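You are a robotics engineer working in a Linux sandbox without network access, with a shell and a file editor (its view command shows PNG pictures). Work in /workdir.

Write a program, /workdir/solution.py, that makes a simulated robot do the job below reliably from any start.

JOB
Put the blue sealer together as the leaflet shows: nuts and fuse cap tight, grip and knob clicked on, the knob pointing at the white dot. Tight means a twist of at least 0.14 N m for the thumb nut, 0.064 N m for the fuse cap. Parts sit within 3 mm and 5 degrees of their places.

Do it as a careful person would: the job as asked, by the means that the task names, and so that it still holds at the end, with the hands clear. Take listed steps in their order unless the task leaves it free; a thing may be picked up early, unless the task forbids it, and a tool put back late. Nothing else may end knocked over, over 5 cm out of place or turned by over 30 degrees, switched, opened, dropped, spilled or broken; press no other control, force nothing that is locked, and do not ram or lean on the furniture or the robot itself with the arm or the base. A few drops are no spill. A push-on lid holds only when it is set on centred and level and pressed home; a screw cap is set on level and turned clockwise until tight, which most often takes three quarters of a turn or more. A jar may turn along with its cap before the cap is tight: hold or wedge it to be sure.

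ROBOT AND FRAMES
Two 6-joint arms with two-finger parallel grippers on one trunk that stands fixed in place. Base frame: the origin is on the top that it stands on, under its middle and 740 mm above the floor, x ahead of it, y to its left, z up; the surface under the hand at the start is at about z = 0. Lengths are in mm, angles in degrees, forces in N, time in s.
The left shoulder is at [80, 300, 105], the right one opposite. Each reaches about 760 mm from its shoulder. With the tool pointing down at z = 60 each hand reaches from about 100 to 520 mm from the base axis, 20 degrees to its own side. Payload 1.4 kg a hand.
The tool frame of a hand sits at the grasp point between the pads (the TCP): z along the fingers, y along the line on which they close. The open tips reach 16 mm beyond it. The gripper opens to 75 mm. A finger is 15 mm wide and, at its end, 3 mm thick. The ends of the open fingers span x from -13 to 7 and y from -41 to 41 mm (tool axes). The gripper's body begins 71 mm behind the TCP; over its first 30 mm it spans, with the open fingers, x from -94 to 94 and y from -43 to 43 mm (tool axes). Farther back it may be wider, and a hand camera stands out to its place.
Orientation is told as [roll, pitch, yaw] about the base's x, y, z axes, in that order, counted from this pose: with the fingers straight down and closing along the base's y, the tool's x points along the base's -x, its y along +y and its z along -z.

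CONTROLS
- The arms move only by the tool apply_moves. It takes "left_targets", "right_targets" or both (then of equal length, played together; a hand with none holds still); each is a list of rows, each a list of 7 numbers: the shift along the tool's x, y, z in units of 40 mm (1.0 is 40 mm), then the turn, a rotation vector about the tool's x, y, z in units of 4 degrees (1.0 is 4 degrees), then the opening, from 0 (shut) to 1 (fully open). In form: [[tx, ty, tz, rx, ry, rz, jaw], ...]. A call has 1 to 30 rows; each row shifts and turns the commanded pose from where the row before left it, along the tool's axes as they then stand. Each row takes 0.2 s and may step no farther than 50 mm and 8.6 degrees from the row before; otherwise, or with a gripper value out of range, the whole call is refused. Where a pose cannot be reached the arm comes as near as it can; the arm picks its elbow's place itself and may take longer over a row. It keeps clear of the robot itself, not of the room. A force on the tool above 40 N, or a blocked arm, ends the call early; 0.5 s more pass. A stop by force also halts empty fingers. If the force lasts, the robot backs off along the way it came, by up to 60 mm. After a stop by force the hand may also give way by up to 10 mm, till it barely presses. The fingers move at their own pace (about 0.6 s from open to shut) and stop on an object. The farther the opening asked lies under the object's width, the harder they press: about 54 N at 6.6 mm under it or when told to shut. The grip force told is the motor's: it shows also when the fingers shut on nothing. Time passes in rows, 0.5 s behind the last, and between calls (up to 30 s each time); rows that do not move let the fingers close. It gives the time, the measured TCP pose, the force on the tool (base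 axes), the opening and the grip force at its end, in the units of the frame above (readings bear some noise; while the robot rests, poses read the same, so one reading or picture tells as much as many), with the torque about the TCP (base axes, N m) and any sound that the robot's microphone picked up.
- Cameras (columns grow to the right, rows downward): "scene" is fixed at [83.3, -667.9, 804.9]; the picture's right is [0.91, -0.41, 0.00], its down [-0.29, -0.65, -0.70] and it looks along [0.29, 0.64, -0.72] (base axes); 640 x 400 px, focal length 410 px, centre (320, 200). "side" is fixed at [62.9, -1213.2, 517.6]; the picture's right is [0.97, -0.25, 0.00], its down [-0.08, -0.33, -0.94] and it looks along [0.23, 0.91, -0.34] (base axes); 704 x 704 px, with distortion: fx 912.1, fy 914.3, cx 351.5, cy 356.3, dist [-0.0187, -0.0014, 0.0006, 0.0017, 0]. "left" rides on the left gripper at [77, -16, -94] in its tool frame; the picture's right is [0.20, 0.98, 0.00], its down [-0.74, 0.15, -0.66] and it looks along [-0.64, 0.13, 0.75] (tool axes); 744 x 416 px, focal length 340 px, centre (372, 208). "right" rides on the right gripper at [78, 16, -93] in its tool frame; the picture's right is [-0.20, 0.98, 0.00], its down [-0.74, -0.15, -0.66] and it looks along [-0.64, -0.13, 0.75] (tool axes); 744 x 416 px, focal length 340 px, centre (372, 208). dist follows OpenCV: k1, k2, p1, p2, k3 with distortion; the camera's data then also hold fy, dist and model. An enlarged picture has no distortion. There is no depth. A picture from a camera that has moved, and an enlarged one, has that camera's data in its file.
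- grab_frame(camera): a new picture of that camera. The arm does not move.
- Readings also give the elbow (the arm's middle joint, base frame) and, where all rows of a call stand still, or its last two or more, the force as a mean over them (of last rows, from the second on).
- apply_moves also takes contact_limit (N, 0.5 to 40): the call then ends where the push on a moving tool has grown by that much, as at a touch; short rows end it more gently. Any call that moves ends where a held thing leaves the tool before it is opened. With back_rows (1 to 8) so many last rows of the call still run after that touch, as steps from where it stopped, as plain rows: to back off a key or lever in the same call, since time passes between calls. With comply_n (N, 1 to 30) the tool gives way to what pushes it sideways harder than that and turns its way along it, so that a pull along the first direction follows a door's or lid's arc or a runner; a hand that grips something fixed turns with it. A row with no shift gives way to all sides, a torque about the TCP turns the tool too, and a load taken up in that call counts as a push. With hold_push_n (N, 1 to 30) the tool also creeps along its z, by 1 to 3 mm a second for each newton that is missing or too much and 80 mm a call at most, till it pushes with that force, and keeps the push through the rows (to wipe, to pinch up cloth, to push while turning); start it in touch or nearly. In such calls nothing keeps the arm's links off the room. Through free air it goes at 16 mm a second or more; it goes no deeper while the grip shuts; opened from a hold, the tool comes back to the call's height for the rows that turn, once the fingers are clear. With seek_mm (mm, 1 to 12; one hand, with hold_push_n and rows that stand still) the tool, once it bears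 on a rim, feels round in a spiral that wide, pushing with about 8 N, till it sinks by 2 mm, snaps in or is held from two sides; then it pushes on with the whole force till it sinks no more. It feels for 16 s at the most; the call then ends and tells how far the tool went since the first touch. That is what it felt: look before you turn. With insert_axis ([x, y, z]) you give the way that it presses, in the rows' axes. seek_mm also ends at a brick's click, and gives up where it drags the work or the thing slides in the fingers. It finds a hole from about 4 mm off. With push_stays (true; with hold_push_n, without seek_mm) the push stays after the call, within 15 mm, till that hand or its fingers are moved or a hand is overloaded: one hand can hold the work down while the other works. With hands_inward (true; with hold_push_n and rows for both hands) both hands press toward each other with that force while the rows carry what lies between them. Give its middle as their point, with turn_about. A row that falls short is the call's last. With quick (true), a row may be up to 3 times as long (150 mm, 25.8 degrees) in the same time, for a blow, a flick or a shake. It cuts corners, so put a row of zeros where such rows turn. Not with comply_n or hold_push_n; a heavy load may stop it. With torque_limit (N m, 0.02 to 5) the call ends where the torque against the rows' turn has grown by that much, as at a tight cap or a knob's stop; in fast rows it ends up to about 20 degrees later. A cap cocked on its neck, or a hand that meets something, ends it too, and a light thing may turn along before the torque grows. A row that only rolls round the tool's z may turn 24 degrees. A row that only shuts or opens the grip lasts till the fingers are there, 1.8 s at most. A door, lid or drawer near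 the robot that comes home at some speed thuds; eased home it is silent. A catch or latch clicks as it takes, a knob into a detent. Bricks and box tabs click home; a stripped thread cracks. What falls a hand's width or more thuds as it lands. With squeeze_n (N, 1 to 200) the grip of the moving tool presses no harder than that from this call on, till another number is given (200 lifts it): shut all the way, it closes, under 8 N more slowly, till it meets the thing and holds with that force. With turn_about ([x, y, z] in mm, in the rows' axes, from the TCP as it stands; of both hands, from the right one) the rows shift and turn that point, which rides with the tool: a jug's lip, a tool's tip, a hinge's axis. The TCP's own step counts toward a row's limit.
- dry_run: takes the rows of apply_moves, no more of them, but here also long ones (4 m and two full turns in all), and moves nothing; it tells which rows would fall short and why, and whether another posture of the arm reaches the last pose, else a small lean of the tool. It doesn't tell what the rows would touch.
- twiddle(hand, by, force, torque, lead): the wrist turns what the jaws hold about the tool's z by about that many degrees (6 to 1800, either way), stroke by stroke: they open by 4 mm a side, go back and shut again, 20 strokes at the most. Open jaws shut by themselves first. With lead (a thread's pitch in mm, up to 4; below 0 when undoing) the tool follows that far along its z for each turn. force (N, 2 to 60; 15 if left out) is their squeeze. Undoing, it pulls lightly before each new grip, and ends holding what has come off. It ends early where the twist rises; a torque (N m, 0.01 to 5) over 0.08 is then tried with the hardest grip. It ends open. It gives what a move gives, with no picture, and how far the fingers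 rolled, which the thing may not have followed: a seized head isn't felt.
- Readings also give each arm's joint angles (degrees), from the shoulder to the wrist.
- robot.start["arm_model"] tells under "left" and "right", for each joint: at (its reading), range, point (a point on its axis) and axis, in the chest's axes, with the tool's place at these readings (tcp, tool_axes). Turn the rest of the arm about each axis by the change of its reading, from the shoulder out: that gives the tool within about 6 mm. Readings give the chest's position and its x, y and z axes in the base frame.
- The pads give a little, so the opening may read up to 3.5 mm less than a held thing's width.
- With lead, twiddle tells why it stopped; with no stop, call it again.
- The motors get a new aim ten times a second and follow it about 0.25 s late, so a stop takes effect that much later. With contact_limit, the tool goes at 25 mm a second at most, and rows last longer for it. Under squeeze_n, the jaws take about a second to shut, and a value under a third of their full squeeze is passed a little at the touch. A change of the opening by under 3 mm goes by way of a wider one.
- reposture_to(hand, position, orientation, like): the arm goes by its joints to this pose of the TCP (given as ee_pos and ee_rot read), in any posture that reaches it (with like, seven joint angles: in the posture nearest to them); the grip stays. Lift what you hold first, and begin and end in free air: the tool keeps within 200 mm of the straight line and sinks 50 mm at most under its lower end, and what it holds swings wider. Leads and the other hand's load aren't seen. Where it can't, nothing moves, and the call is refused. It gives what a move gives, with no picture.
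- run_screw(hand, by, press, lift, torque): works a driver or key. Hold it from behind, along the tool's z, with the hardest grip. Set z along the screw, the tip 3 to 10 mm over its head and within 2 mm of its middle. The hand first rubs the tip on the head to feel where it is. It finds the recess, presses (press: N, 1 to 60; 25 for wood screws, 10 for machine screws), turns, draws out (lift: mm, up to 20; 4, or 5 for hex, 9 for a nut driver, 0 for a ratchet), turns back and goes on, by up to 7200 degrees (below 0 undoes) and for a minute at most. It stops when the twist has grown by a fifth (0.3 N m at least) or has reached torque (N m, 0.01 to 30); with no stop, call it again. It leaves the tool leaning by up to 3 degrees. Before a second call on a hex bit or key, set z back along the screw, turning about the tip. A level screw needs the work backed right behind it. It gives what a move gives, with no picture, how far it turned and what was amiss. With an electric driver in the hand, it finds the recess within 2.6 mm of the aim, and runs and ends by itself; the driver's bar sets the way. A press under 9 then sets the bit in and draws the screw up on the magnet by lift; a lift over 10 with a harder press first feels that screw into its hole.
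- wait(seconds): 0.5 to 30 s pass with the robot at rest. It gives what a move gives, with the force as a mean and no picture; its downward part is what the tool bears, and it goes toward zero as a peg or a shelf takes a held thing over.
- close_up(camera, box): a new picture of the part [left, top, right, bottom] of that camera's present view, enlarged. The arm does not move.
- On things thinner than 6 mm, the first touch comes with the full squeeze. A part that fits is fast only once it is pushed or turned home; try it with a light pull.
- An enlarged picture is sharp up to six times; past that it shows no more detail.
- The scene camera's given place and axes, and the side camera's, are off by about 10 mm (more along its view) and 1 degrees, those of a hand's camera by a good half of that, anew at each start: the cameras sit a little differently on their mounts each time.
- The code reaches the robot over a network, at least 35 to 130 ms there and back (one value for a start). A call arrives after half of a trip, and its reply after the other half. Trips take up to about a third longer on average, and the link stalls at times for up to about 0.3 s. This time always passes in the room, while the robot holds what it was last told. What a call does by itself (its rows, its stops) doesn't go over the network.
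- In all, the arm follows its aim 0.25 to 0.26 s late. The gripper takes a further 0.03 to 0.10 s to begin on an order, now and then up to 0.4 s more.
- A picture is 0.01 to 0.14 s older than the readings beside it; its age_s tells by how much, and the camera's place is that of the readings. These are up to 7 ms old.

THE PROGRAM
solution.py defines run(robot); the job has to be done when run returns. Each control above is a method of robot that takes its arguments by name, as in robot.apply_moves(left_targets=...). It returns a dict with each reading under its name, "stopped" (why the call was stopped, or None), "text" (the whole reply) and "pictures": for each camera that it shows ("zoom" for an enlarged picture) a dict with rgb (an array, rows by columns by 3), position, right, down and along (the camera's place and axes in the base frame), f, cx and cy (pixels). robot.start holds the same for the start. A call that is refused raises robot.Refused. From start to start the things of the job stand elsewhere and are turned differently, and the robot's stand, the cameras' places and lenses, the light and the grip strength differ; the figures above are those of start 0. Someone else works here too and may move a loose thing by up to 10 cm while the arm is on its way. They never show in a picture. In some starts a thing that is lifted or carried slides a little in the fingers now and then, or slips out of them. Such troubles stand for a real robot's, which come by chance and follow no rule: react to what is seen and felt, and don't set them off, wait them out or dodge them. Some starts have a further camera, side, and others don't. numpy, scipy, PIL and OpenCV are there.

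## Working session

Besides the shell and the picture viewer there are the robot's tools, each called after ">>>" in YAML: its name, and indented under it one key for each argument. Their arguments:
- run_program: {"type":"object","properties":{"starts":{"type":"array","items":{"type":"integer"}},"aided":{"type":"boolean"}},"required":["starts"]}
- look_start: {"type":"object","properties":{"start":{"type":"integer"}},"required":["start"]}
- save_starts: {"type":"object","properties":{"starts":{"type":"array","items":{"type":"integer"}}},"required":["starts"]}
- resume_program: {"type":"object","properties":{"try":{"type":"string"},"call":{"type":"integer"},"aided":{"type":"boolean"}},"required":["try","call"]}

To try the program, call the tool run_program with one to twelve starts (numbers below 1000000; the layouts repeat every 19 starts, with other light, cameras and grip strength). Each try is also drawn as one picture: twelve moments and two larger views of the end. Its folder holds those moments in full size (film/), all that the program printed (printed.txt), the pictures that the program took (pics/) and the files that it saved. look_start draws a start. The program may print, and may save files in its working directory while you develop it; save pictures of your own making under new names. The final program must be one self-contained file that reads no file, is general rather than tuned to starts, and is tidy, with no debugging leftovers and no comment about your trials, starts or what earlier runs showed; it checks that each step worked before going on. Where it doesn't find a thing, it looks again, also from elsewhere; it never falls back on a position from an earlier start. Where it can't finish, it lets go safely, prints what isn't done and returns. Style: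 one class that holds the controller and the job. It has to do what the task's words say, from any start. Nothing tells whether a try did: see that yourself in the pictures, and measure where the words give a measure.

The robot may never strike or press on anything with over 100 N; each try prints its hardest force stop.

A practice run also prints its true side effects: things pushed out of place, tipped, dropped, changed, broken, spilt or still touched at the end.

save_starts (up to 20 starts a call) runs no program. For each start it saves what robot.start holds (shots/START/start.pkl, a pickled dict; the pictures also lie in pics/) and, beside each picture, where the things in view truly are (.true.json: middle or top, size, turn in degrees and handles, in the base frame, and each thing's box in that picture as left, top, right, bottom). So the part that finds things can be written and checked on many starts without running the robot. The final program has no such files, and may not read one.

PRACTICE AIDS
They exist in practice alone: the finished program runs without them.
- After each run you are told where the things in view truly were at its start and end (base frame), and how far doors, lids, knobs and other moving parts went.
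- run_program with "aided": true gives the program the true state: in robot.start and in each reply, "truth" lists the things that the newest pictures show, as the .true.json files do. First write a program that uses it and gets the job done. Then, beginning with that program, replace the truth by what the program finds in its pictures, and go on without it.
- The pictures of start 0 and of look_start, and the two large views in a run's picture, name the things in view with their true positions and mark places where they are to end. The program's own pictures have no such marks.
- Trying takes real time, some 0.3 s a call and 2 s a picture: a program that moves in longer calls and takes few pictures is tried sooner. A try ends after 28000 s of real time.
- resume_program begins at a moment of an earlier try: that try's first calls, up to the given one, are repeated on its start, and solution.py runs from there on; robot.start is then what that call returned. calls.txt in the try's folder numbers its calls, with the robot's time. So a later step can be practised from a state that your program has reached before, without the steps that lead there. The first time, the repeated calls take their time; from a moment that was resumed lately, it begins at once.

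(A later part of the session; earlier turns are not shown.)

```bash
cd /workdir; ls -la . dev runs; cat dev/kin.py dev/rob.py
```

```text
.:
total 40
drwxr-xr-x  7 agent agent 4096 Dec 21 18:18 .
drwxr-xr-x 22 root  root  4096 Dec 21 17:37 ..
drwxr-xr-x  3 agent agent 4096 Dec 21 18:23 dev
drwxr-xr-x  2 agent agent 4096 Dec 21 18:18 pics
drwxr-xr-x  9 agent agent 4096 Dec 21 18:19 runs
drwxr-xr-x 21 agent agent 4096 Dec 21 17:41 shots
-rw-r--r--  1 agent agent 1763 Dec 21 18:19 solution.py
drwxr-xr-x  3 agent agent 4096 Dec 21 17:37 start0
-rw-r--r--  1 agent agent  659 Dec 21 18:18 truth_tab.py

dev:
total 225224
drwxr-xr-x 3 agent agent      4096 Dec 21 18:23 .
drwxr-xr-x 7 agent agent      4096 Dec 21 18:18 ..
drwxr-xr-x 2 agent agent      4096 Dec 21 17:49 __pycache__
-rw-r--r-- 1 agent agent       719 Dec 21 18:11 acq.py
-rw-r--r-- 1 agent agent      1013 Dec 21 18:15 armerr.py
-rw-r--r-- 1 agent agent      1256 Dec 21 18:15 armerr2.py
-rw-r--r-- 1 agent agent    109239 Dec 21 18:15 armerr7.pkl
-rw-r--r-- 1 agent agent      2251 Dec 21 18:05 base5.pkl
-rw-r--r-- 1 agent agent    111369 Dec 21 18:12 base7.pkl
-rw-r--r-- 1 agent agent 230295826 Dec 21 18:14 base8.pkl
-rw-r--r-- 1 agent agent      1781 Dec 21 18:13 cal_base.py
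-rw-r--r-- 1 agent agent      1235 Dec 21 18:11 cal_base2.py
-rw-r--r-- 1 agent agent      1506 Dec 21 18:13 cal_base3.py
-rw-r--r-- 1 agent agent       306 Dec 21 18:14 cal_base4.py
-rw-r--r-- 1 agent agent      3748 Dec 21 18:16 cal_parts.py
-rw-r--r-- 1 agent agent      1880 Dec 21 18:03 calib.py
-rw-r--r-- 1 agent agent      1082 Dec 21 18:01 cams5.pkl
-rw-r--r-- 1 agent agent       766 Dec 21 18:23 fr.py
-rw-r--r-- 1 agent agent      1939 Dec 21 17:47 kin.py
-rw-r--r-- 1 agent agent      1327 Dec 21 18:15 models.py
-rw-r--r-- 1 agent agent      2342 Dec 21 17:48 rob.py
-rw-r--r-- 1 agent agent       798 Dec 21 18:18 top.py
-rw-r--r-- 1 agent agent      3687 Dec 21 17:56 tri.py
-rw-r--r-- 1 agent agent      1202 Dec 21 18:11 tri2.py
-rw-r--r-- 1 agent agent      1317 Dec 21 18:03 util.py
-rw-r--r-- 1 agent agent     10557 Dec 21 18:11 vis.py

runs:
total 36
drwxr-xr-x 9 agent agent 4096 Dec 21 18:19 .
drwxr-xr-x 7 agent agent 4096 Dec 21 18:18 ..
drwxr-xr-x 4 agent agent 4096 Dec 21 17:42 002_start1
drwxr-xr-x 4 agent agent 4096 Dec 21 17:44 003_start1
drwxr-xr-x 4 agent agent 4096 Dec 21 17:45 004_start1
drwxr-xr-x 4 agent agent 4096 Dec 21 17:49 005_start5
drwxr-xr-x 4 agent agent 4096 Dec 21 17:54 006_start5
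drwxr-xr-x 4 agent agent 4096 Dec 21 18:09 007_start1
drwxr-xr-x 4 agent agent 4096 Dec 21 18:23 008_start0
import numpy as np
from scipy.spatial.transform import Rotation as Rot
R0=np.diag([-1.,1,-1])
SIDE={'left':1,'right':-1}
def rx(a): c,s=np.cos(np.radians(a)),np.sin(np.radians(a)); return np.array([[1,0,0],[0,c,-s],[0,s,c]])
def ry(a): c,s=np.cos(np.radians(a)),np.sin(np.radians(a)); return np.array([[c,0,s],[0,1,0],[-s,0,c]])
def rz(a): c,s=np.cos(np.radians(a)),np.sin(np.radians(a)); return np.array([[c,-s,0],[s,c,0],[0,0,1]])
def T(R=np.eye(3),p=(0,0,0)):
    M=np.eye(4);M[:3,:3]=R;M[:3,3]=p;return M
def inv(M): return T(M[:3,:3].T,-M[:3,:3].T@M[:3,3])
def E(r,p,y): return rz(y)@ry(p)@rx(r)@R0
def joints(r,h):
    q=r[h+'_joint angles'];s=SIDE[h]
    return np.array([-s*q[0],q[1],q[3]-90,q[4]-90,s*(q[5]-90),s*q[6]])
def chain(h,a):
    out=[T(rz(a[0]),(60,300*SIDE[h],105))]
    for R,p in ((ry(a[1]),(20,0,0)),(ry(a[2]),(0,0,264)),(ry(a[3]),(245,0,60)),(rx(a[4]),(0,0,-74)),(rz(a[5]),(0,0,0)),(R0,(-44,0,-166.3))):
        out.append(out[-1]@T(R,p))
    return out
def fk(h,a): return chain(h,a)[-1]
LO=np.array([-148,-88,-88,-178,-88,-118.]);HI=np.array([148,118,85,-2,88,118.])
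def ik(h,M):
    R=M[:3,:3];W=M[:3,3]-R@[44,0,166.3]-[60,300*SIDE[h],105]
    a1=np.degrees(np.arctan2(W[1],W[0]))
    Q=rz(-a1)@R@R0
    pitch=np.degrees(np.arctan2(Q[0,2],Q[2,2]));a5=-np.degrees(np.arcsin(np.clip(Q[1,2],-1,1)));a6=np.degrees(np.arctan2(Q[1,0],Q[1,1]))
    x=np.hypot(W[0],W[1])-20+74*np.sin(np.radians(pitch));z=W[2]+74*np.cos(np.radians(pitch))
    d=np.hypot(x,z);L=np.hypot(245,60)
    if d>264+L-1e-6 or d<30: return None
    a2=np.degrees(np.arctan2(x,z)-np.arccos((264**2+d*d-L*L)/(2*264*d)))
    bend=180-np.degrees(np.arccos((264**2+L*L-d*d)/(2*264*L)))
    a3=bend-np.degrees(np.arctan2(245,60))
    return np.array([a1,a2,a3,pitch-a2-a3,a5,a6])
def margin(h,M):
    a=ik(h,M)
    if a is None: return -99
    return min((a-LO).min(),(HI-a).min(),a[2]+76.2)
def pose(r,h): return T(E(*r[h+'_ee_rot']),r[h+'_ee_pos'])
import numpy as np, pickle
from kin import *
CAM={'left':([77,-16,-94],[0.20,0.98,0.00],[-0.74,0.15,-0.66],[-0.64,0.13,0.75]),'right':([78,16,-93],[-0.20,0.98,0.00],[-0.74,-0.15,-0.66],[-0.64,-0.13,0.75])}
def campose(p):
    u,_,v=np.linalg.svd(np.array([p['right'],p['down'],p['along']]).T)
    return T(u@v,p['position'])
class Rob:
    def __init__(s,robot):
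        s.robot=robot;s.r=robot.start;s.log=[];s.jaw={'left':1,'right':1}
        s.mount={h:inv(pose(s.r,h))@campose(s.r['pictures'][h]) for h in SIDE if h in s.r['pictures']}
    def call(s,name,**k):
        r=getattr(s.robot,name)(**k)
        if 'left_ee_pos' in r: s.r=r
        s.log.append((name,k,r));return r
    def pose(s,h): return pose(s.r,h)
    def rows(s,A,B,jaw,mm=40,deg=8):
        rv=Rot.from_matrix(A[:3,:3].T@B[:3,:3]).as_rotvec();d=B[:3,3]-A[:3,3]
        n=max(1,int(np.ceil(max(np.linalg.norm(d)/mm,np.degrees(np.linalg.norm(rv))/deg))))
        out=[];R=A[:3,:3]
        for i in range(n):
            out.append([float(x) for x in list(R.T@d/n/40)+list(np.degrees(rv)/n/4)+[jaw]])
            R=R@Rot.from_rotvec(rv/n).as_matrix()
        return out
    def go(s,h,B,jaw=None,mm=40,deg=8,**k):
        if jaw is not None: s.jaw[h]=jaw
        rows=s.rows(s.pose(h),B,s.jaw[h],mm,deg)
        for i in range(0,len(rows),30):
            r=s.call('apply_moves',**{h+'_targets':rows[i:i+30]},**k)
            if r['stopped']: print('STOP',r['stopped']);break
        for key in r:
            if 'out of reach' in key: print(key,r[key])
        return r
    def grab(s,c,tag=''):
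        r=s.call('grab_frame',camera=c);p=r['pictures'][c];p['tag']=tag;p['r']=s.r;return p
    def zoom(s,c,u,v,z,tag=''):
        w,hh=744/z/2,416/z/2
        u=min(max(u,w),744-w);v=min(max(v,hh),416-hh)
        r=s.call('close_up',camera=c,box=[int(round(x)) for x in (u-w,v-hh,u+w,v+hh)]);p=r['pictures']['zoom'];p['tag']=tag;p['r']=s.r;return p
    def view(s,h,target,dist,pitch,yaw,v=110):
        R=E(0,pitch,yaw);C=T(R)@s.mount[h]
        ray=C[:3,:3]@np.array([0,(v-208)/340.2,1]);ray/=np.linalg.norm(ray)
        return T(R,np.array(target)-ray*dist-C[:3,3])
    def save(s): pickle.dump(s.log,open('log.pkl','wb'))
def proj(p,X):
    C=campose(p);x=(np.atleast_2d(X)-C[:3,3])@C[:3,:3]
    return np.c_[x[:,0]/x[:,2]*p['f']+p['cx'],x[:,1]/x[:,2]*p['f']+p['cy']]
```

```bash
cd /workdir; cat dev/vis.py dev/models.py dev/util.py dev/acq.py dev/calib.py truth_tab.py
```

```text
import cv2
import numpy as np
from scipy.spatial import ConvexHull
from scipy.spatial.transform import Rotation as Rot
from kin import T, inv, rx, ry, rz


def apply(pose, points):
    return np.asarray(points, float) @ pose[:3, :3].T + pose[:3, 3]


def unit(v):
    return v / np.maximum(np.linalg.norm(v, axis=-1, keepdims=True), 1e-9)


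def nudge(step):
    """A small motion, given as shift (mm) and rotation vector (degrees)."""
    return T(Rot.from_rotvec(step[3:], degrees=True).as_matrix(), step[:3])


def step_of(pose):
    return np.r_[pose[:3, 3], Rot.from_matrix(pose[:3, :3]).as_rotvec(degrees=True)]


# What makes each material stand out: weights on the logarithms of red, green and blue.
TINTS = {
    "blue": (-1, 0, 1), "brass": (0.5, 0.5, -1), "red": (1, -0.5, -0.5),
    "black": (-0.4, -0.4, -0.2), "white": (0.6, 0.4, 0), "unblue": (1, 0, -1), "any": (0, 0, 0),
}


class Solid:
    """A convex body: the hull of its corners, grown by `soft`. Without a tint it only hides things."""

    def __init__(self, corners, tint=None, soft=0.0, creases=False, weight=1.0):
        corners = np.asarray(corners, float)
        hull = ConvexHull(corners)
        self.tint, self.soft, self.creases, self.weight = tint, soft, creases, weight
        self.planes = np.unique(hull.equations.round(5), axis=0) - [0, 0, 0, soft]
        self.middle = (corners.min(0) + corners.max(0)) / 2
        self.radius = np.linalg.norm(corners - self.middle, axis=1).max() + 2 * soft
        face, gone = np.nonzero(hull.neighbors > np.arange(len(hull.neighbors))[:, None])
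        one, other = hull.equations[face, :3], hull.equations[hull.neighbors[face, gone], :3]
        a, b = (corners[hull.simplices[face, (gone + k) % 3]] for k in (1, 2))
        cuts = (np.linalg.norm(b - a, axis=1) // 8 + 1).astype(int) * ((one * other).sum(1) < 0.99999)
        edge = np.repeat(np.arange(len(cuts)), cuts)
        piece = (b - a)[edge] / cuts[edge, None]
        self.starts = a[edge] + piece * (np.arange(len(edge)) - (np.cumsum(cuts) - cuts)[edge])[:, None]
        self.ends, self.one, self.other = self.starts + piece, one[edge], other[edge]

    def outline(self, eye, f, spacing):
        """Points on the edges seen from `eye`, about `spacing` pixels apart, and their outward normals."""
        rays = self.starts - eye
        first, second = (self.one * rays).sum(1) < 0, (self.other * rays).sum(1) < 0
        rim = first != second
        sharp = first & second & ((self.one * self.other).sum(1) < 0.5) & self.creases
        keep = np.flatnonzero(rim | sharp)
        along = self.ends[keep] - self.starts[keep]
        across = np.cross(along, unit(rays[keep]))
        length = np.linalg.norm(across, axis=1) * f / np.linalg.norm(rays[keep], axis=1)
        total = np.r_[0, np.cumsum(length)]
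        marks = np.arange(spacing / 2, total[-1], spacing)
        i = np.searchsorted(total, marks) - 1
        outward = unit(across[i])
        outward *= np.sign((outward * (self.one + self.other)[keep][i]).sum(1))[:, None]
        points = self.starts[keep][i] + along[i] * ((marks - total[i]) / length[i])[:, None]
        return points + self.soft * outward * rim[keep][i, None], outward, rim[keep][i]

    def hides(self, eye, points, margin=0.0):
        rays = points - eye
        far = np.linalg.norm(rays, axis=1)
        rays = rays / far[:, None]
        hit = np.linalg.norm(np.cross(rays, self.middle - eye), axis=1) < self.radius + 2 * margin
        near = np.flatnonzero(hit)
        slope = rays[near] @ self.planes[:, :3].T
        cut = (margin - self.planes[:, :3] @ eye - self.planes[:, 3]) / np.where(abs(slope) < 1e-9, 1e-9, slope)
        enter = np.where(slope < 0, cut, 0).max(1)
        leave = np.where(slope >= 0, cut, np.inf).min(1)
        hit[near] = (enter < leave) & (enter < far[near] - 0.4) & (leave > 0)
        return hit


def box(x, y, z, tint=None, soft=0.0, **more):
    spans = [(lo + soft, hi - soft) for lo, hi in (x, y, z)]
    return Solid([(a, b, c) for a in spans[0] for b in spans[1] for c in spans[2]], tint, soft, **more)


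def lathe(at, profile, tint=None, axis=2, sides=36, **more):
    """A round body about the line through `at`; the profile lists (radius, height)."""
    angles = np.arange(sides) * 2 * np.pi / sides
    corners = [(r * np.cos(a), r * np.sin(a), h) for r, h in profile for a in angles]
    return Solid(np.roll(corners, axis - 2, axis=1) + at, tint, **more)


def rod(at, radius, lo, hi, tint=None, bevel=0.0, **more):
    top = [(radius, hi - bevel), (radius - bevel, hi)] if bevel else [(radius, hi)]
    return lathe(at, [(radius, lo)] + top, tint, **more)


def disc(at, radius, tint="any", **more):
    """A round mark or a hole's mouth on a face."""
    return rod(at, radius, -0.02, 0.02, tint, **more)


class View:
    """One picture, the camera's pose, and the bodies (solids, pose, margin) that may block the sight."""

    def __init__(self, picture, camera, blockers=()):
        self.rgb = np.asarray(picture["rgb"], np.float32)
        self.f, self.centre = picture["f"], np.array([picture["cx"], picture["cy"]]) - 0.5
        self.camera, self.blockers = camera, list(blockers)
        self.size = np.array(self.rgb.shape[1::-1])

    def project(self, points):
        p = apply(inv(self.camera), points)
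        return p[..., :2] / np.maximum(p[..., 2:], 1e-3) * self.f + self.centre

    def ray(self, pixels):
        p = (np.asarray(pixels, float) - self.centre) / self.f
        return np.concatenate([p, np.ones_like(p[..., :1])], -1) @ self.camera[:3, :3].T

    def on_level(self, pixels, z):
        rays = self.ray(pixels)
        return self.camera[:3, 3] + rays * (z - self.camera[2, 3]) / np.minimum(rays[..., 2:], -1e-6)

    def shows(self, points, border=3):
        pixels = self.project(points)
        seen = ((pixels > border) & (pixels < self.size - 1 - border)).all(1)
        for solids, pose, margin in self.blockers:
            back = inv(pose)
            eye, local = apply(back, self.camera[:3, 3]), apply(back, points)
            for solid in solids:
                seen[seen] = ~solid.hides(eye, local[seen], margin)
        return seen

    def sample(self, pixels):
        grid = np.asarray(pixels, np.float32)
        return cv2.remap(self.rgb, grid[..., 0], grid[..., 1], cv2.INTER_LINEAR, borderMode=cv2.BORDER_REPLICATE)


class Outline:
    """The edges of a model that a view should show, and the edges that it does show across them."""

    def __init__(self, view, solids, pose, reach, spacing=4.0):
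        eye = apply(inv(pose), view.camera[:3, 3])
        found = [(i, *s.outline(eye, view.f, spacing)) for i, s in enumerate(solids) if s.tint]
        owner = np.concatenate([np.full(len(f[1]), f[0]) for f in found])
        points, outward, rim = (np.concatenate([f[k] for f in found]) for k in (1, 2, 3))
        seen = view.shows(apply(pose, points))
        for i, solid in enumerate(solids):
            test = seen & (owner != i)
            seen[test] = ~solid.hides(eye, points[test])
        self.view, self.points, self.owner = view, points[seen], owner[seen]
        self.pixels = view.project(apply(pose, self.points))
        local = inv(view.camera)[:3, :3] @ pose[:3, :3]
        self.normals = unit((outward[seen] @ local.T)[:, :2])
        self.weights = np.array([s.weight for s in solids])[self.owner]
        self.offsets = self.strength = np.zeros((0, 1))
        if seen.any():
            tints = np.array([TINTS[s.tint or "any"] for s in solids])[self.owner] * rim[seen, None]
            self._search(int(np.ceil(reach)), tints)

    def _search(self, reach, tints):
        steps = np.arange(-reach - 3, reach + 4)
        lines = self.pixels[:, None] + steps[:, None] * self.normals[:, None]
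        beside = self.normals[:, None, ::-1] * [1, -1]
        colour = sum(self.view.sample(lines + k * beside) for k in (-1.2, 0, 1.2)) / 3
        slope = np.linalg.norm(colour[:, 2:] - colour[:, :-2], axis=2)[:, 1:-1]
        before, peak, after = slope[:, :-2], slope[:, 1:-1], slope[:, 2:]
        contrast = (peak / (colour[:, 3:-3].mean(2) + 25)) ** 2
        self.strength = ((peak > before) & (peak >= after)) * contrast / (contrast + 0.12 ** 2)
        tint = np.einsum("nlc,nc->nl", np.log(colour + 8), tints)
        stands_out = np.clip((tint[:, :-6] - tint[:, 6:]) / 0.2, 0, 1)
        self.strength *= np.where(tints.any(1)[:, None], stands_out, 1)
        self.offsets = steps[3:-3] + np.clip((before - after) / np.minimum(2 * (before + after - 2 * peak), -1e-6), -0.5, 0.5)

    def match(self, pose, blur):
        """How far each point lies from its edge (pixels), how surely, and how that changes with the pose."""
        local = inv(self.view.camera) @ pose
        p = apply(local, self.points)
        flat = p[:, :2] / p[:, 2:]
        moved = ((flat * self.view.f + self.view.centre - self.pixels) * self.normals).sum(1)
        gaps = self.offsets - moved[:, None]
        odds = self.strength * np.exp(-0.5 * (gaps / blur) ** 2)
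        total = odds.sum(1)
        push = np.c_[self.normals, -(flat * self.normals).sum(1)] * self.view.f / p[:, 2:] @ local[:3, :3]
        change = np.c_[push, np.radians(np.cross(self.points, push))]
        return (odds * gaps).sum(1) / (total + 1e-9), total / (total + 0.2) * 1.2, change


def fit(views, solids, guess, slack, reach=6.0, start=None, spacing=4.0):
    """Fits a model's edges to pictures. `slack` is how far the guess may be off along and about its axes
    and `reach` how many pixels to search. Returns the pose and the share of its edges that were met."""
    pose = guess if start is None else start
    stiffness = np.diag(1 / np.square(slack))
    stages = [reach]
    while stages[-1] > 2.5:
        stages.append(max(stages[-1] / 2.5, 2.5))
    for stage in stages:
        outlines = [o for o in (Outline(v, solids, pose, 1.5 * stage, spacing) for v in views) if len(o.points)]
        if not outlines:
            return guess, 0.0
        weights = np.concatenate([o.weights for o in outlines])
        for blur in np.geomspace(stage / 1.5, stage / 3.5, 6):
            gap, sure, change = (np.concatenate(x) for x in zip(*(o.match(pose, blur) for o in outlines)))
            trust = sure * weights / (blur ** 2 * 4)
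            step = np.linalg.solve(change.T * trust @ change + stiffness,
                                   change.T @ (trust * gap) - stiffness @ step_of(inv(guess) @ pose))
            pose = pose @ nudge(step)
    return pose, float(sure @ weights / max(weights.sum(), 20))
from vis import *


def base_solids():
    """The sealer's base. Origin: on its top, midway between the terminals; x to the hinge, y to the back."""
    solids = [box((-125, 165), (-40, 39.9), (-47.5, 0), "blue", 4.3), box((-85, 85.9), (-88, -30), (-47.5, 0), "blue", 4.3),
              box((-73, 73), (-9.6, 9.6), (0, 4)), rod((-58, -62, 0), 7.95, 0, 16, "unblue", 0.3),
              disc((-58, -62, 16), 3.75), rod((55, -62, 0), 2.95, 0, 11.5, "any", 1),
              disc((55, -82, 0), 2.5, "white"), disc((5, -72, 0.3), 4, "red")]
    for side in (-1, 1):
        solids += [rod((92 * side, 0, 0), 7.9, 0, 8, "white", 0.4), rod((92 * side, 0, 0), 2.4, 8, 24.4, "brass", 0.7),
                   rod((0, 25.5 * side, 0), 2.4, 0, 18.6, "any", 0.7),
                   rod((52 * side, 25.5, 0), 2.4, 0, 6.2, "any", 1), rod((52 * side, -25.5, 0), 2.4, 0, 6.2, "any", 1),
                   box(sorted((145 + 12 * side, 145 + 15.5 * side)), (-15, 15), (0, 27))]
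        cheek = [(145 + 12 * np.cos(a), y * side, 27.7 + 12 * np.sin(a)) for a in np.linspace(0, np.pi, 19) for y in (15, 23)]
        solids += [Solid(cheek + [(x, y * side, 0) for x in (133, 157) for y in (15, 23)], "any", creases=True),
                   disc((145, 15 * side, 27.7), 3.5, axis=1), disc((145, 23 * side, 27.7), 3.5, axis=1)]
    return solids
import glob,pickle,numpy as np,cv2
from PIL import Image
def last(k=-1): return sorted(glob.glob('/workdir/runs/*'))[k]
def run(n): return glob.glob(f'/workdir/runs/{n:03d}_*')
def pics(d=None):
    log=pickle.load(open((d or last())+'/log.pkl','rb'))
    return [p for n,k,r in log for p in r['pictures'].values()]
def sheet(ims,cols,name='s',scale=1):
    h=max(i.shape[0] for i in ims);w=max(i.shape[1] for i in ims)
    rows=-(-len(ims)//cols);S=np.zeros((rows*h,cols*w,3),np.uint8)
    for k,i in enumerate(ims): S[k//cols*h:k//cols*h+i.shape[0],k%cols*w:k%cols*w+i.shape[1]]=i
    if scale!=1: S=cv2.resize(S,None,fx=scale,fy=scale,interpolation=cv2.INTER_AREA if scale<1 else cv2.INTER_CUBIC)
    Image.fromarray(S).save(f'/workdir/pics/{name}.png')
def overlay(view,items,scale=1,reach=3,gamma=0.75):
    from vis import Outline
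    im=(255*(view.rgb/255)**gamma).astype(np.uint8)
    if scale!=1: im=cv2.resize(im,None,fx=scale,fy=scale,interpolation=cv2.INTER_CUBIC)
    for solids,pose in items:
        o=Outline(view,solids,pose,reach)
        if not len(o.points): continue
        g,s,_=o.match(pose,0.8)
        for p,w in zip(o.pixels,s):
            q=((p+.5)*scale-.5).round().astype(int)
            im[q[1]:q[1]+(2 if scale>1.5 else 1),q[0]:q[0]+2]=(0,255,0) if w>.5 else (255,0,0)
    return im
from vis import *
def shift_search(view,solids,pose,span=40,turns=(-4,-2,0,2,4)):
    """dev: coarse alignment by turning the camera"""
    best=None
    for a in turns:
        C=view.camera;p0=C@T(rz(a))@inv(C)@pose
        o=Outline(view,solids,p0,span*1.2,6)
        g=np.arange(-span,span+1,2.);du,dv=[x.ravel() for x in np.meshgrid(g,g)]
        S=cv2.GaussianBlur(o.strength.astype(np.float32),(13,1),2.0)
        idx=np.clip(np.rint(o.normals@[du,dv]).astype(int)+S.shape[1]//2,0,S.shape[1]-1)
        sc=np.take_along_axis(S,idx,1).mean(0);k=sc.argmax()
        if best is None or sc[k]>best[0]: best=(sc[k],C@T(ry(np.degrees(du[k]/view.f))@rx(-np.degrees(dv[k]/view.f))@rz(a))@inv(C)@pose)
    return best[1]
from vis import *
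from scipy.spatial import cKDTree
def calibrate(make,par,free,groups,reach=(5,3,2.5),slack=(20,20,20,10,10,10),prior=2.0):
    """groups: list of [views,pose]; joint refinement of named parameters and poses"""
    par0=dict(par)
    for rc in reach:
        model=make(par);alts=[make({**par,k:par[k]+0.1}) for k in free]
        H=np.eye(len(free))/prior**2;b=np.array([par0[k]-par[k] for k in free])/prior**2;sc=[];keep=[]
        for g in groups:
            g[1],s=fit(g[0],model,g[1],slack,rc);sc.append(s);rows=[]
            for v in g[0]:
                o=Outline(v,model,g[1],rc*1.5)
                if not len(o.points): continue
                gap,sure,ch=o.match(g[1],rc/2.5);J=np.zeros((len(gap),len(free)));eye=apply(inv(g[1]),v.camera[:3,3])
                for k,alt in enumerate(alts):
                    for i in np.unique(o.owner):
                        a,m=alt[i],model[i]
                        if a.planes.shape==m.planes.shape and np.allclose(a.planes,m.planes) and a.soft==m.soft: continue
                        sel=o.owner==i;P=a.outline(eye,v.f,0.7)[0]
                        q=P[cKDTree(P).query(o.points[sel])[1]]
                        J[sel,k]=((v.project(apply(g[1],q))-o.pixels[sel])*o.normals[sel]).sum(1)/0.1
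                rows.append((gap,sure*o.weights/4,ch,J))
            gap,w,ch,J=(np.concatenate(x) for x in zip(*rows))
            A=np.linalg.inv(ch.T*w@ch+np.diag(1/np.square(slack)));Bm=J.T*w@ch
            H+=J.T*w@J-Bm@A@Bm.T;b+=J.T@(w*gap)-Bm@A@(ch.T@(w*gap));keep.append((A,Bm,ch.T@(w*gap)))
        d=np.linalg.solve(H,b)
        for g,(A,Bm,c) in zip(groups,keep): g[1]=g[1]@nudge(A@(c-Bm.T@d))
        for k,x in zip(free,d): par[k]+=x
    sd=np.sqrt(np.diag(np.linalg.inv(H)))
    print(' '.join(f'{k}={par[k]:.2f}({s:.2f})' for k,s in zip(free,sd)));print('scores',np.round(sc,2))
    return par
import json,glob,collections
def things(i):
    out={}
    for f in glob.glob(f'/workdir/shots/{i}/pics/*.true.json'):
        for t in json.load(open(f))['things']:
            out[(t['name'],tuple(t['centre']))]=t
    return list(out.values())
if __name__=='__main__':
    d=collections.defaultdict(list)
    for i in range(19):
        for t in things(i): d[t['name']].append((i,t))
    for n,l in d.items():
        print(n,len(l),l[0][1]['size'],set(k for _,t in l for k in t))
        print('  ',' '.join(f"{i}:{t['centre'][0]:.0f},{t['centre'][1]:.0f}"+(f",{t['yaw']:.0f}" if n not in('thumb nut','fuse cap','palm grip','fuse') else '') for i,t in l))
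```

View /workdir/start0/pics/000_scene.png

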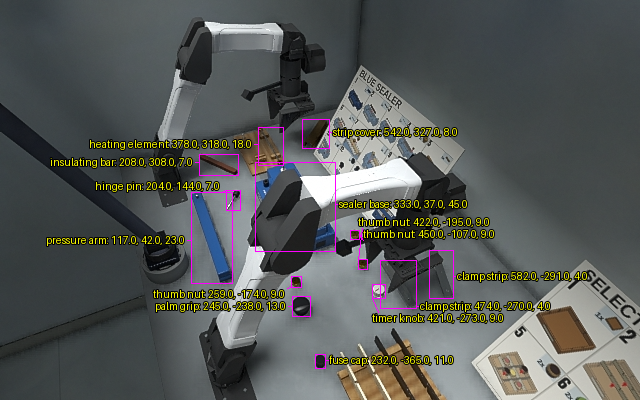

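```bash
cd /workdir; python truth_tab.py; ls pics; cat dev/cal_parts.py; cat solution.py; ls runs/008_start0 runs/008_start0/film
```

```text
sealer base 19 [290.0, 128.0, 90.0] {'size', 'tilt', 'yaw', 'box', 'centre', 'name', 'foot_top_z'}
   0:333,37,-91 1:393,136,-92 2:370,42,-97 3:412,316,-88 4:381,38,-83 5:409,231,-90 6:408,-2,-88 7:408,25,-84 8:404,235,-93 9:357,343,-87 10:386,220,-88 11:406,331,-92 12:399,227,-92 13:361,134,-90 14:341,78,-95 15:408,214,-88 16:414,314,-90 17:382,138,-81 18:399,38,-85
insulating bar 19 [140.0, 14.0, 14.0] {'size', 'tilt', 'yaw', 'box', 'centre', 'name', 'foot_top_z'}
   0:208,308,-57 1:271,129,80 2:119,36,68 3:118,454,-104 4:136,138,-108 5:60,463,-107 6:163,260,-56 7:204,266,-64 8:150,476,59 9:72,513,66 10:170,451,-100 11:101,547,-89 12:55,449,-111 13:481,240,94 14:207,328,-152 15:128,473,-93 16:156,517,-51 17:152,390,8 18:245,349,-92
heating element 19 [200.0, 16.0, 8.0] {'size', 'tilt', 'yaw', 'box', 'centre', 'name', 'foot_top_z'}
   0:378,318,-91 1:348,419,-86 2:396,312,-94 3:308,614,-89 4:391,318,-91 5:392,503,-93 6:356,288,-100 7:387,298,-102 8:405,511,-89 9:334,613,-87 10:372,503,-91 11:331,618,-82 12:362,506,-78 13:385,399,-91 14:384,367,-87 15:406,501,-98 16:363,607,-75 17:360,411,-93 18:380,320,-90
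strip cover 19 [136.0, 41.0, 17.0] {'size', 'tilt', 'yaw', 'box', 'centre', 'name', 'foot_top_z'}
   0:542,327,-136 1:548,400,13 2:559,311,-13 3:446,581,91 4:509,348,-95 5:574,512,54 6:498,325,-16 7:599,333,-70 8:524,559,116 9:445,580,-73 10:617,476,165 11:526,635,-118 12:443,500,-91 13:542,403,165 14:467,403,-88 15:529,553,51 16:461,566,-91 17:490,433,54 18:495,345,-88
clamp strip 38 [130.0, 20.0, 8.0] {'size', 'tilt', 'yaw', 'box', 'centre', 'name', 'foot_top_z'}
   0:582,-291,-111 0:474,-270,87 1:130,-61,-142 1:596,-160,144 2:407,-263,-91 2:522,-276,-21 3:555,6,175 3:458,24,-85 4:451,-338,-86 4:598,-246,22 5:403,-23,-89 5:553,-106,29 6:218,-341,178 6:592,-256,-54 7:430,-216,-98 7:528,-298,113 8:168,113,74 8:560,-91,-131 9:440,79,-62 9:593,27,-83 10:390,-28,-91 10:462,-57,-81 11:440,11,97 11:585,25,-125 12:416,-139,-177 12:437,-24,77 13:404,-100,-87 13:526,-221,145 14:437,-195,-120 14:554,-227,104 15:422,-31,-94 15:582,-61,68 16:393,75,79 16:477,84,-84 17:400,-133,-88 17:513,-167,-171 18:390,-225,-94 18:488,-248,-177
fuse 16 [6.0, 6.0, 32.0] {'size', 'tilt', 'yaw', 'box', 'centre', 'name', 'foot_top_z'}
   0:314,379 1:279,474 2:336,377 3:241,673 4:327,379 6:302,358 7:336,370 8:339,570 9:265,670 10:308,564 11:258,669 12:286,551 13:321,460 14:315,423 15:349,569 17:298,474
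pressure arm 19 [286.0, 28.0, 46.0] {'size', 'tilt', 'yaw', 'centre', 'name', 'foot_top_z'}
   0:117,42,-91 1:217,239,-89 2:236,53,-91 3:265,296,-95 4:227,24,-90 5:220,190,-91 6:154,29,-79 7:192,13,72 8:244,340,97 9:189,299,73 10:192,219,-93 11:199,282,-105 12:152,269,91 13:137,48,85 14:186,100,-76 15:234,262,-82 16:154,250,-93 17:169,192,78 18:178,79,-121
hinge pin 19 [18.0, 64.0, 18.0] {'size', 'tilt', 'yaw', 'box', 'centre', 'name', 'foot_top_z'}
   0:204,144,135 1:126,190,146 2:534,222,-98 3:533,644,-10 4:105,123,-17 5:143,248,125 6:297,285,94 7:289,372,-157 8:325,450,2 9:484,519,176 10:455,436,106 11:77,523,169 12:190,505,42 13:232,362,35 14:468,156,180 15:304,614,-65 16:219,651,171 17:214,400,98 18:200,312,21
thumb nut 76 [22.0, 21.0, 18.0] {'size', 'tilt', 'yaw', 'box', 'centre', 'name', 'foot_top_z'}
   0:259,-174 0:176,-105 0:450,-107 0:422,-195 1:188,52 1:325,-57 1:282,-23 1:282,-128 2:160,-88 2:311,-198 2:420,-151 2:244,-132 3:124,197 3:388,20 3:302,121 3:294,33 4:110,-59 4:206,-153 4:409,-194 4:489,-242 5:284,72 5:293,-29 5:327,49 5:267,122 6:284,-82 6:255,-133 6:294,-184 6:296,-241 7:291,-168 7:294,-252 7:380,-210 7:331,-186 8:289,136 8:348,-85 8:278,-1 8:434,-37 9:278,159 9:312,24 9:319,152 9:360,108 10:289,148 10:287,77 10:311,33 10:333,-8 11:288,130 11:189,78 11:442,125 11:351,133 12:253,116 12:201,41 12:372,37 12:277,-8 13:255,41 13:224,-3 13:356,-46 13:290,-97 14:260,-104 14:303,-155 14:355,-117 14:355,-256 15:276,69 15:250,12 15:315,15 15:289,-48 16:249,226 16:211,133 16:272,146 16:318,152 17:265,56 17:229,-85 17:230,-31 17:458,-109 18:288,-114 18:320,-234 18:204,-89 18:440,-159
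fuse cap 19 [20.0, 20.0, 22.0] {'size', 'tilt', 'yaw', 'centre', 'name', 'foot_top_z'}
   0:232,-365 1:230,-84 2:309,-264 3:187,14 4:247,-172 5:173,-74 6:419,-284 7:387,-326 8:304,-119 9:130,77 10:248,-18 11:268,-43 12:240,-50 13:95,-155 14:208,-258 15:348,-116 16:322,60 17:323,-162 18:239,-283
timer knob 19 [27.0, 27.0, 17.0] {'size', 'tilt', 'yaw', 'centre', 'name', 'foot_top_z'}
   0:421,-273,-80 1:393,-100,-116 2:325,-317,101 3:333,-18,7 4:305,-321,37 5:381,-129,-2 6:358,-253,-10 7:457,-342,-115 8:400,-132,110 9:355,58,98 10:345,-72,168 11:329,53,-76 12:312,-57,-39 13:473,-101,-18 14:425,-293,179 15:370,-64,-112 16:317,5,42 17:450,-227,3 18:450,-314,10
palm grip 19 [40.0, 40.0, 26.0] {'size', 'tilt', 'yaw', 'centre', 'name', 'foot_top_z'}
   0:245,-238 1:172,-175 2:252,-275 3:98,102 4:214,-302 5:228,-15 6:83,-154 7:187,-190 8:165,-15 9:249,78 10:112,-2 11:53,159 12:128,20 13:212,-138 14:140,-175 15:210,-83 16:223,31 17:212,-182 18:145,-224
black divider 2 [189.0, 4.0, 24.0] {'size', 'tilt', 'yaw', 'centre', 'name', 'foot_top_z'}
   5:393,-267,-90 16:393,-167,-90
parts board 1 [200.0, 110.0, 24.0] {'size', 'tilt', 'yaw', 'box', 'centre', 'name', 'foot_top_z'}
   18:345,320,-90
leaf0.png
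leaf1.png
s.png
s2.png
sheet.png
from util import *; from calib import *; from rob import *; from acq import *
import sys
P=pics(run(6)[0])
def nut(p): return [lathe((0,0,0),[(p['r']-p['b2'],p['z1']),(p['r'],p['z1']+p['b2']),(p['r'],18-p['b']),(p['rt'],18)],'brass'),rod((0,0,0),p['rc'],0,p['z1'],'brass'),disc((0,0,18),p['rh']),disc((0,0,18),p['rt'])]
def cap(p): return [lathe((0,0,0),[(p['r'],0),(p['r'],22-p['b']),(p['rt'],22)],'black'),disc((0,0,22),p['rt'])]
def knob(p): return [lathe((0,0,0),[(p['r'],p['z1']),(p['r2'],p['h']-.7),(p['r2']-.7,p['h'])],'any',creases=True),rod((0,0,0),13.5,0,p['z1'],'any'),box((p['a'],p['b']),(-p['w'],p['w']),(p['h'],p['h']+.3),'red')]
def grip(p): return [lathe((0,0,0),[(p['r']-.5,p['z1']),(p['r'],p['z1']+.5),(p['r'],p['z2']),(p['r']-1.5,p['z2']+1.5),(12,p['z3']),(3,26)],'black'),rod((0,0,0),p['rc'],0,p['z1'],'black')]
def strip(p): return [box((-65,65),(-p['w'],p['w']),(0,p['h']),'any',.3,creases=True)]+[disc((x,0,p['h']),r) for x,r in ((-p['d'],p['r']),(0,p['r0']),(p['d'],p['r']))]
def bar(p): return [box((-70,70),(-7,7),(0,p['h']),'red',p['s'])]
def cover(p): return [box((-68,68),(-p['w'],p['w']),(0,p['h']),'brass',.1,creases=True),box((-68,68),(-p['f'],p['f']),(0,p['t']),'brass')]
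def elem(p): return [s for x in (-92,92) for s in (rod((x,0,0),p['r'],0,p['h'],'red',.4),disc((x,0,p['h']),p['rh']))]+[box((-84,84),(-p['w'],p['w']),(p['z0'],p['z1']),'any')]
def fuse(p): return [rod((0,0,0),3,p['z0'],32,'blue',.5),rod((0,0,0),p['r'],0,p['z0'],'blue'),rod((0,0,0),p['rs'],0,p['hs'],'any',.4,creases=True),disc((0,0,p['hs']),p['rh'])]
def pin(p): return [lathe((0,0,0),[(p['r']-.8,-p['l']),(p['r'],-p['l']+.8),(p['r'],-.8),(p['r']-.8,0)],'black',axis=0),lathe((0,0,0),[(3,0),(3,p['s']-p['c']),(2,p['s'])],'any',axis=0)]
def arm(p): return [box((p['x0'],p['x1']),(-p['w'],p['w']),(p['z0'],p['z1']),'blue',p['s']),rod((p['px'],0,0),p['pr'],p['z1'],p['ph'],'unblue',1),rod((p['lx'],0,p['lz']),p['lr'],-p['lw'],p['lw'],'blue',axis=1),disc((p['lx'],-p['lw'],p['lz']),3.5,axis=1),box((p['q0'],p['q1']),(-p['qw'],p['qw']),(0,p['qh']),'red'),box((p['q0'],p['q1']),(-p['qw'],p['qw']),(p['qh'],p['z0']))]
S={'nut':(nut,dict(r=10.7,z1=8,b=.8,b2=.5,rt=9.6,rc=6,rh=2.7),(293,-29,0),0),'cap':(cap,dict(r=9.7,b=1,rt=8.5),(173,-74,0),0),'knob':(knob,dict(r=12.7,r2=11.8,z1=2,h=16.7,a=1,b=11,w=1),(381,-129,0),-92),
'grip':(grip,dict(r=20,z1=13,z2=21.5,z3=25,rc=15),(228,-15,0),0),'strip':(strip,dict(w=10,h=8,d=52,r=3.2,r0=3.2),(403,-23,0),-89),'cover':(cover,dict(w=11,h=17,f=20.5,t=1),(574,512,0),54),
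'elem':(elem,dict(r=8,h=8,rh=3.2,w=2.5,z0=6,z1=6.6),(392,503,14),-93),'fuse':(fuse,dict(z0=26,r=2.8,rs=8,hs=12,rh=3.8),(330,566,8),0),'pin':(pin,dict(r=9,l=14,s=50,c=1.5),(143+18*.82,248+18*.57,9),215),
'arm':(arm,dict(x0=-143,x1=143,w=14,z0=18,z1=36,s=2,px=-125,pr=4,ph=46,lx=133,lz=10,lr=10,lw=14,q0=-75,q1=55,qw=7,qh=4),(220,190,0),-91)}
ims=[]
for n in sys.argv[1:]:
    make,par,c,yaw=S[n];G=[];B=T(rz(yaw),c)
    if n=='pin': B=B@T(ry(7))
    for i,p in enumerate(P):
        if p['tag']==n and not(n=='pin' and G):
            views=[View(p,np.eye(4))]+([View(P[i-1],np.eye(4))] if n in('elem','arm','cover','strip') else [])
            x=shift_search(views[0],make(par),inv(campose(p))@B,130 if p['f']>900 else 50);sl=(15,15,15,3,3,8)
            x,s=max((fit(views,make(par),x@T(p=x[:3,:3].T@unit(x[:3,3])*d),sl,10) for d in (-14,-7,0,7,14)),key=lambda t:t[1]);G.append([views,x])
    print(n);calibrate(make,par,list(par),G,(7,6,5,4,4,3,3,3,3),prior=1.5,slack=(15,15,15,2,2,5))
    for g in G:
        im=overlay(g[0][0],[(make(par),g[1])]);u=int(np.clip(g[0][0].project(g[1][:3,3])[0],200,544))
        ims.append(im if n in('elem','arm','cover','strip') else im[:,u-200:u+200])
sheet(ims,max(3,1650//ims[0].shape[1]),'s',.85)
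import sys; sys.path.insert(0,'/workdir/dev')
from rob import *
def run(robot):
    b=Rob(robot);rng=np.random.default_rng(0);out=[]
    for h in ('left','right'):
        b.go(h,T(E(0,-10,0),(330,300*SIDE[h],150)))
        r=b.call('apply_moves',**{h+'_targets':[[.2,0,-.1,0,0,0,1]]*8},contact_limit=0.5);print(r['stopped'])
        aim=[b.pose(h)]
        def play(qs,tag,still=0):
            rows=[]
            for q in qs:
                M=fk(h,q);rows+=b.rows(aim[0],M,1,45,8);aim[0]=M
            rows+=[[0]*6+[1]]*still
            r=b.call('apply_moves',**{h+'_targets':rows})
            if r['stopped'] or any('reach' in k for k in r): print(r['text'])
            out.append((h,tag,np.array(qs),ik(h,b.pose(h)),b.pose(h),aim[0],r[h+'_wrist_force'],r[h+'_torque']))
        for c in ((400,330,0,100),(250,400,0,90),(330,200,-20,130)) if h=='left' else ((400,-300,0,100),):
            M=T(E(0,c[2],20),(c[0],c[1]-(0 if h=='left' else 0),c[3]));q0=ik(h,M)
            a=ik(h,aim[0]);play([a+(q0-a)*t for t in np.linspace(0,1,6)[1:]],'far')
            for i in range(10):
                s=rng.choice([-1,1],6);play([q0-1.5*s,q0-.75*s,q0],'sign')
            down=q0-ik(h,T(p=(0,0,8))@M);s=np.where(down>=0,1,-1);pre=s*np.maximum(abs(down),1.0)
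            for i in range(8):
                q=ik(h,T(p=rng.uniform(-1,1,3))@M)
                play([q-pre*1.3,q-pre*1.3,q-pre*.6,q-pre*.3,q],'rep')
                if i%2: play([q+down*t for t in (.15,.3,.45)],'cont')
            for i in range(8):
                q=ik(h,T(p=rng.uniform(-1,1,3))@M)
                play([q+s*a*(-1)**k for k,a in enumerate((1,.8,.65,.5,.4,.32,.25,.18,.12,.06,0))],'dither')
        b.go(h,T(E(0,-10,0),(330,300*SIDE[h],150)))
    pickle.dump(out,open('out.pkl','wb'))
runs/008_start0:
calls.txt
film
film.png
out.pkl
pics
printed.txt
solution.py

runs/008_start0/film:
00_0s.png
01_18s.png
02_37s.png
03_54s.png
04_73s.png
05_93s.png
06_104s.png
07_122s.png
08_144s.png
09_172s.png
10_203s.png
11_228s.png
```

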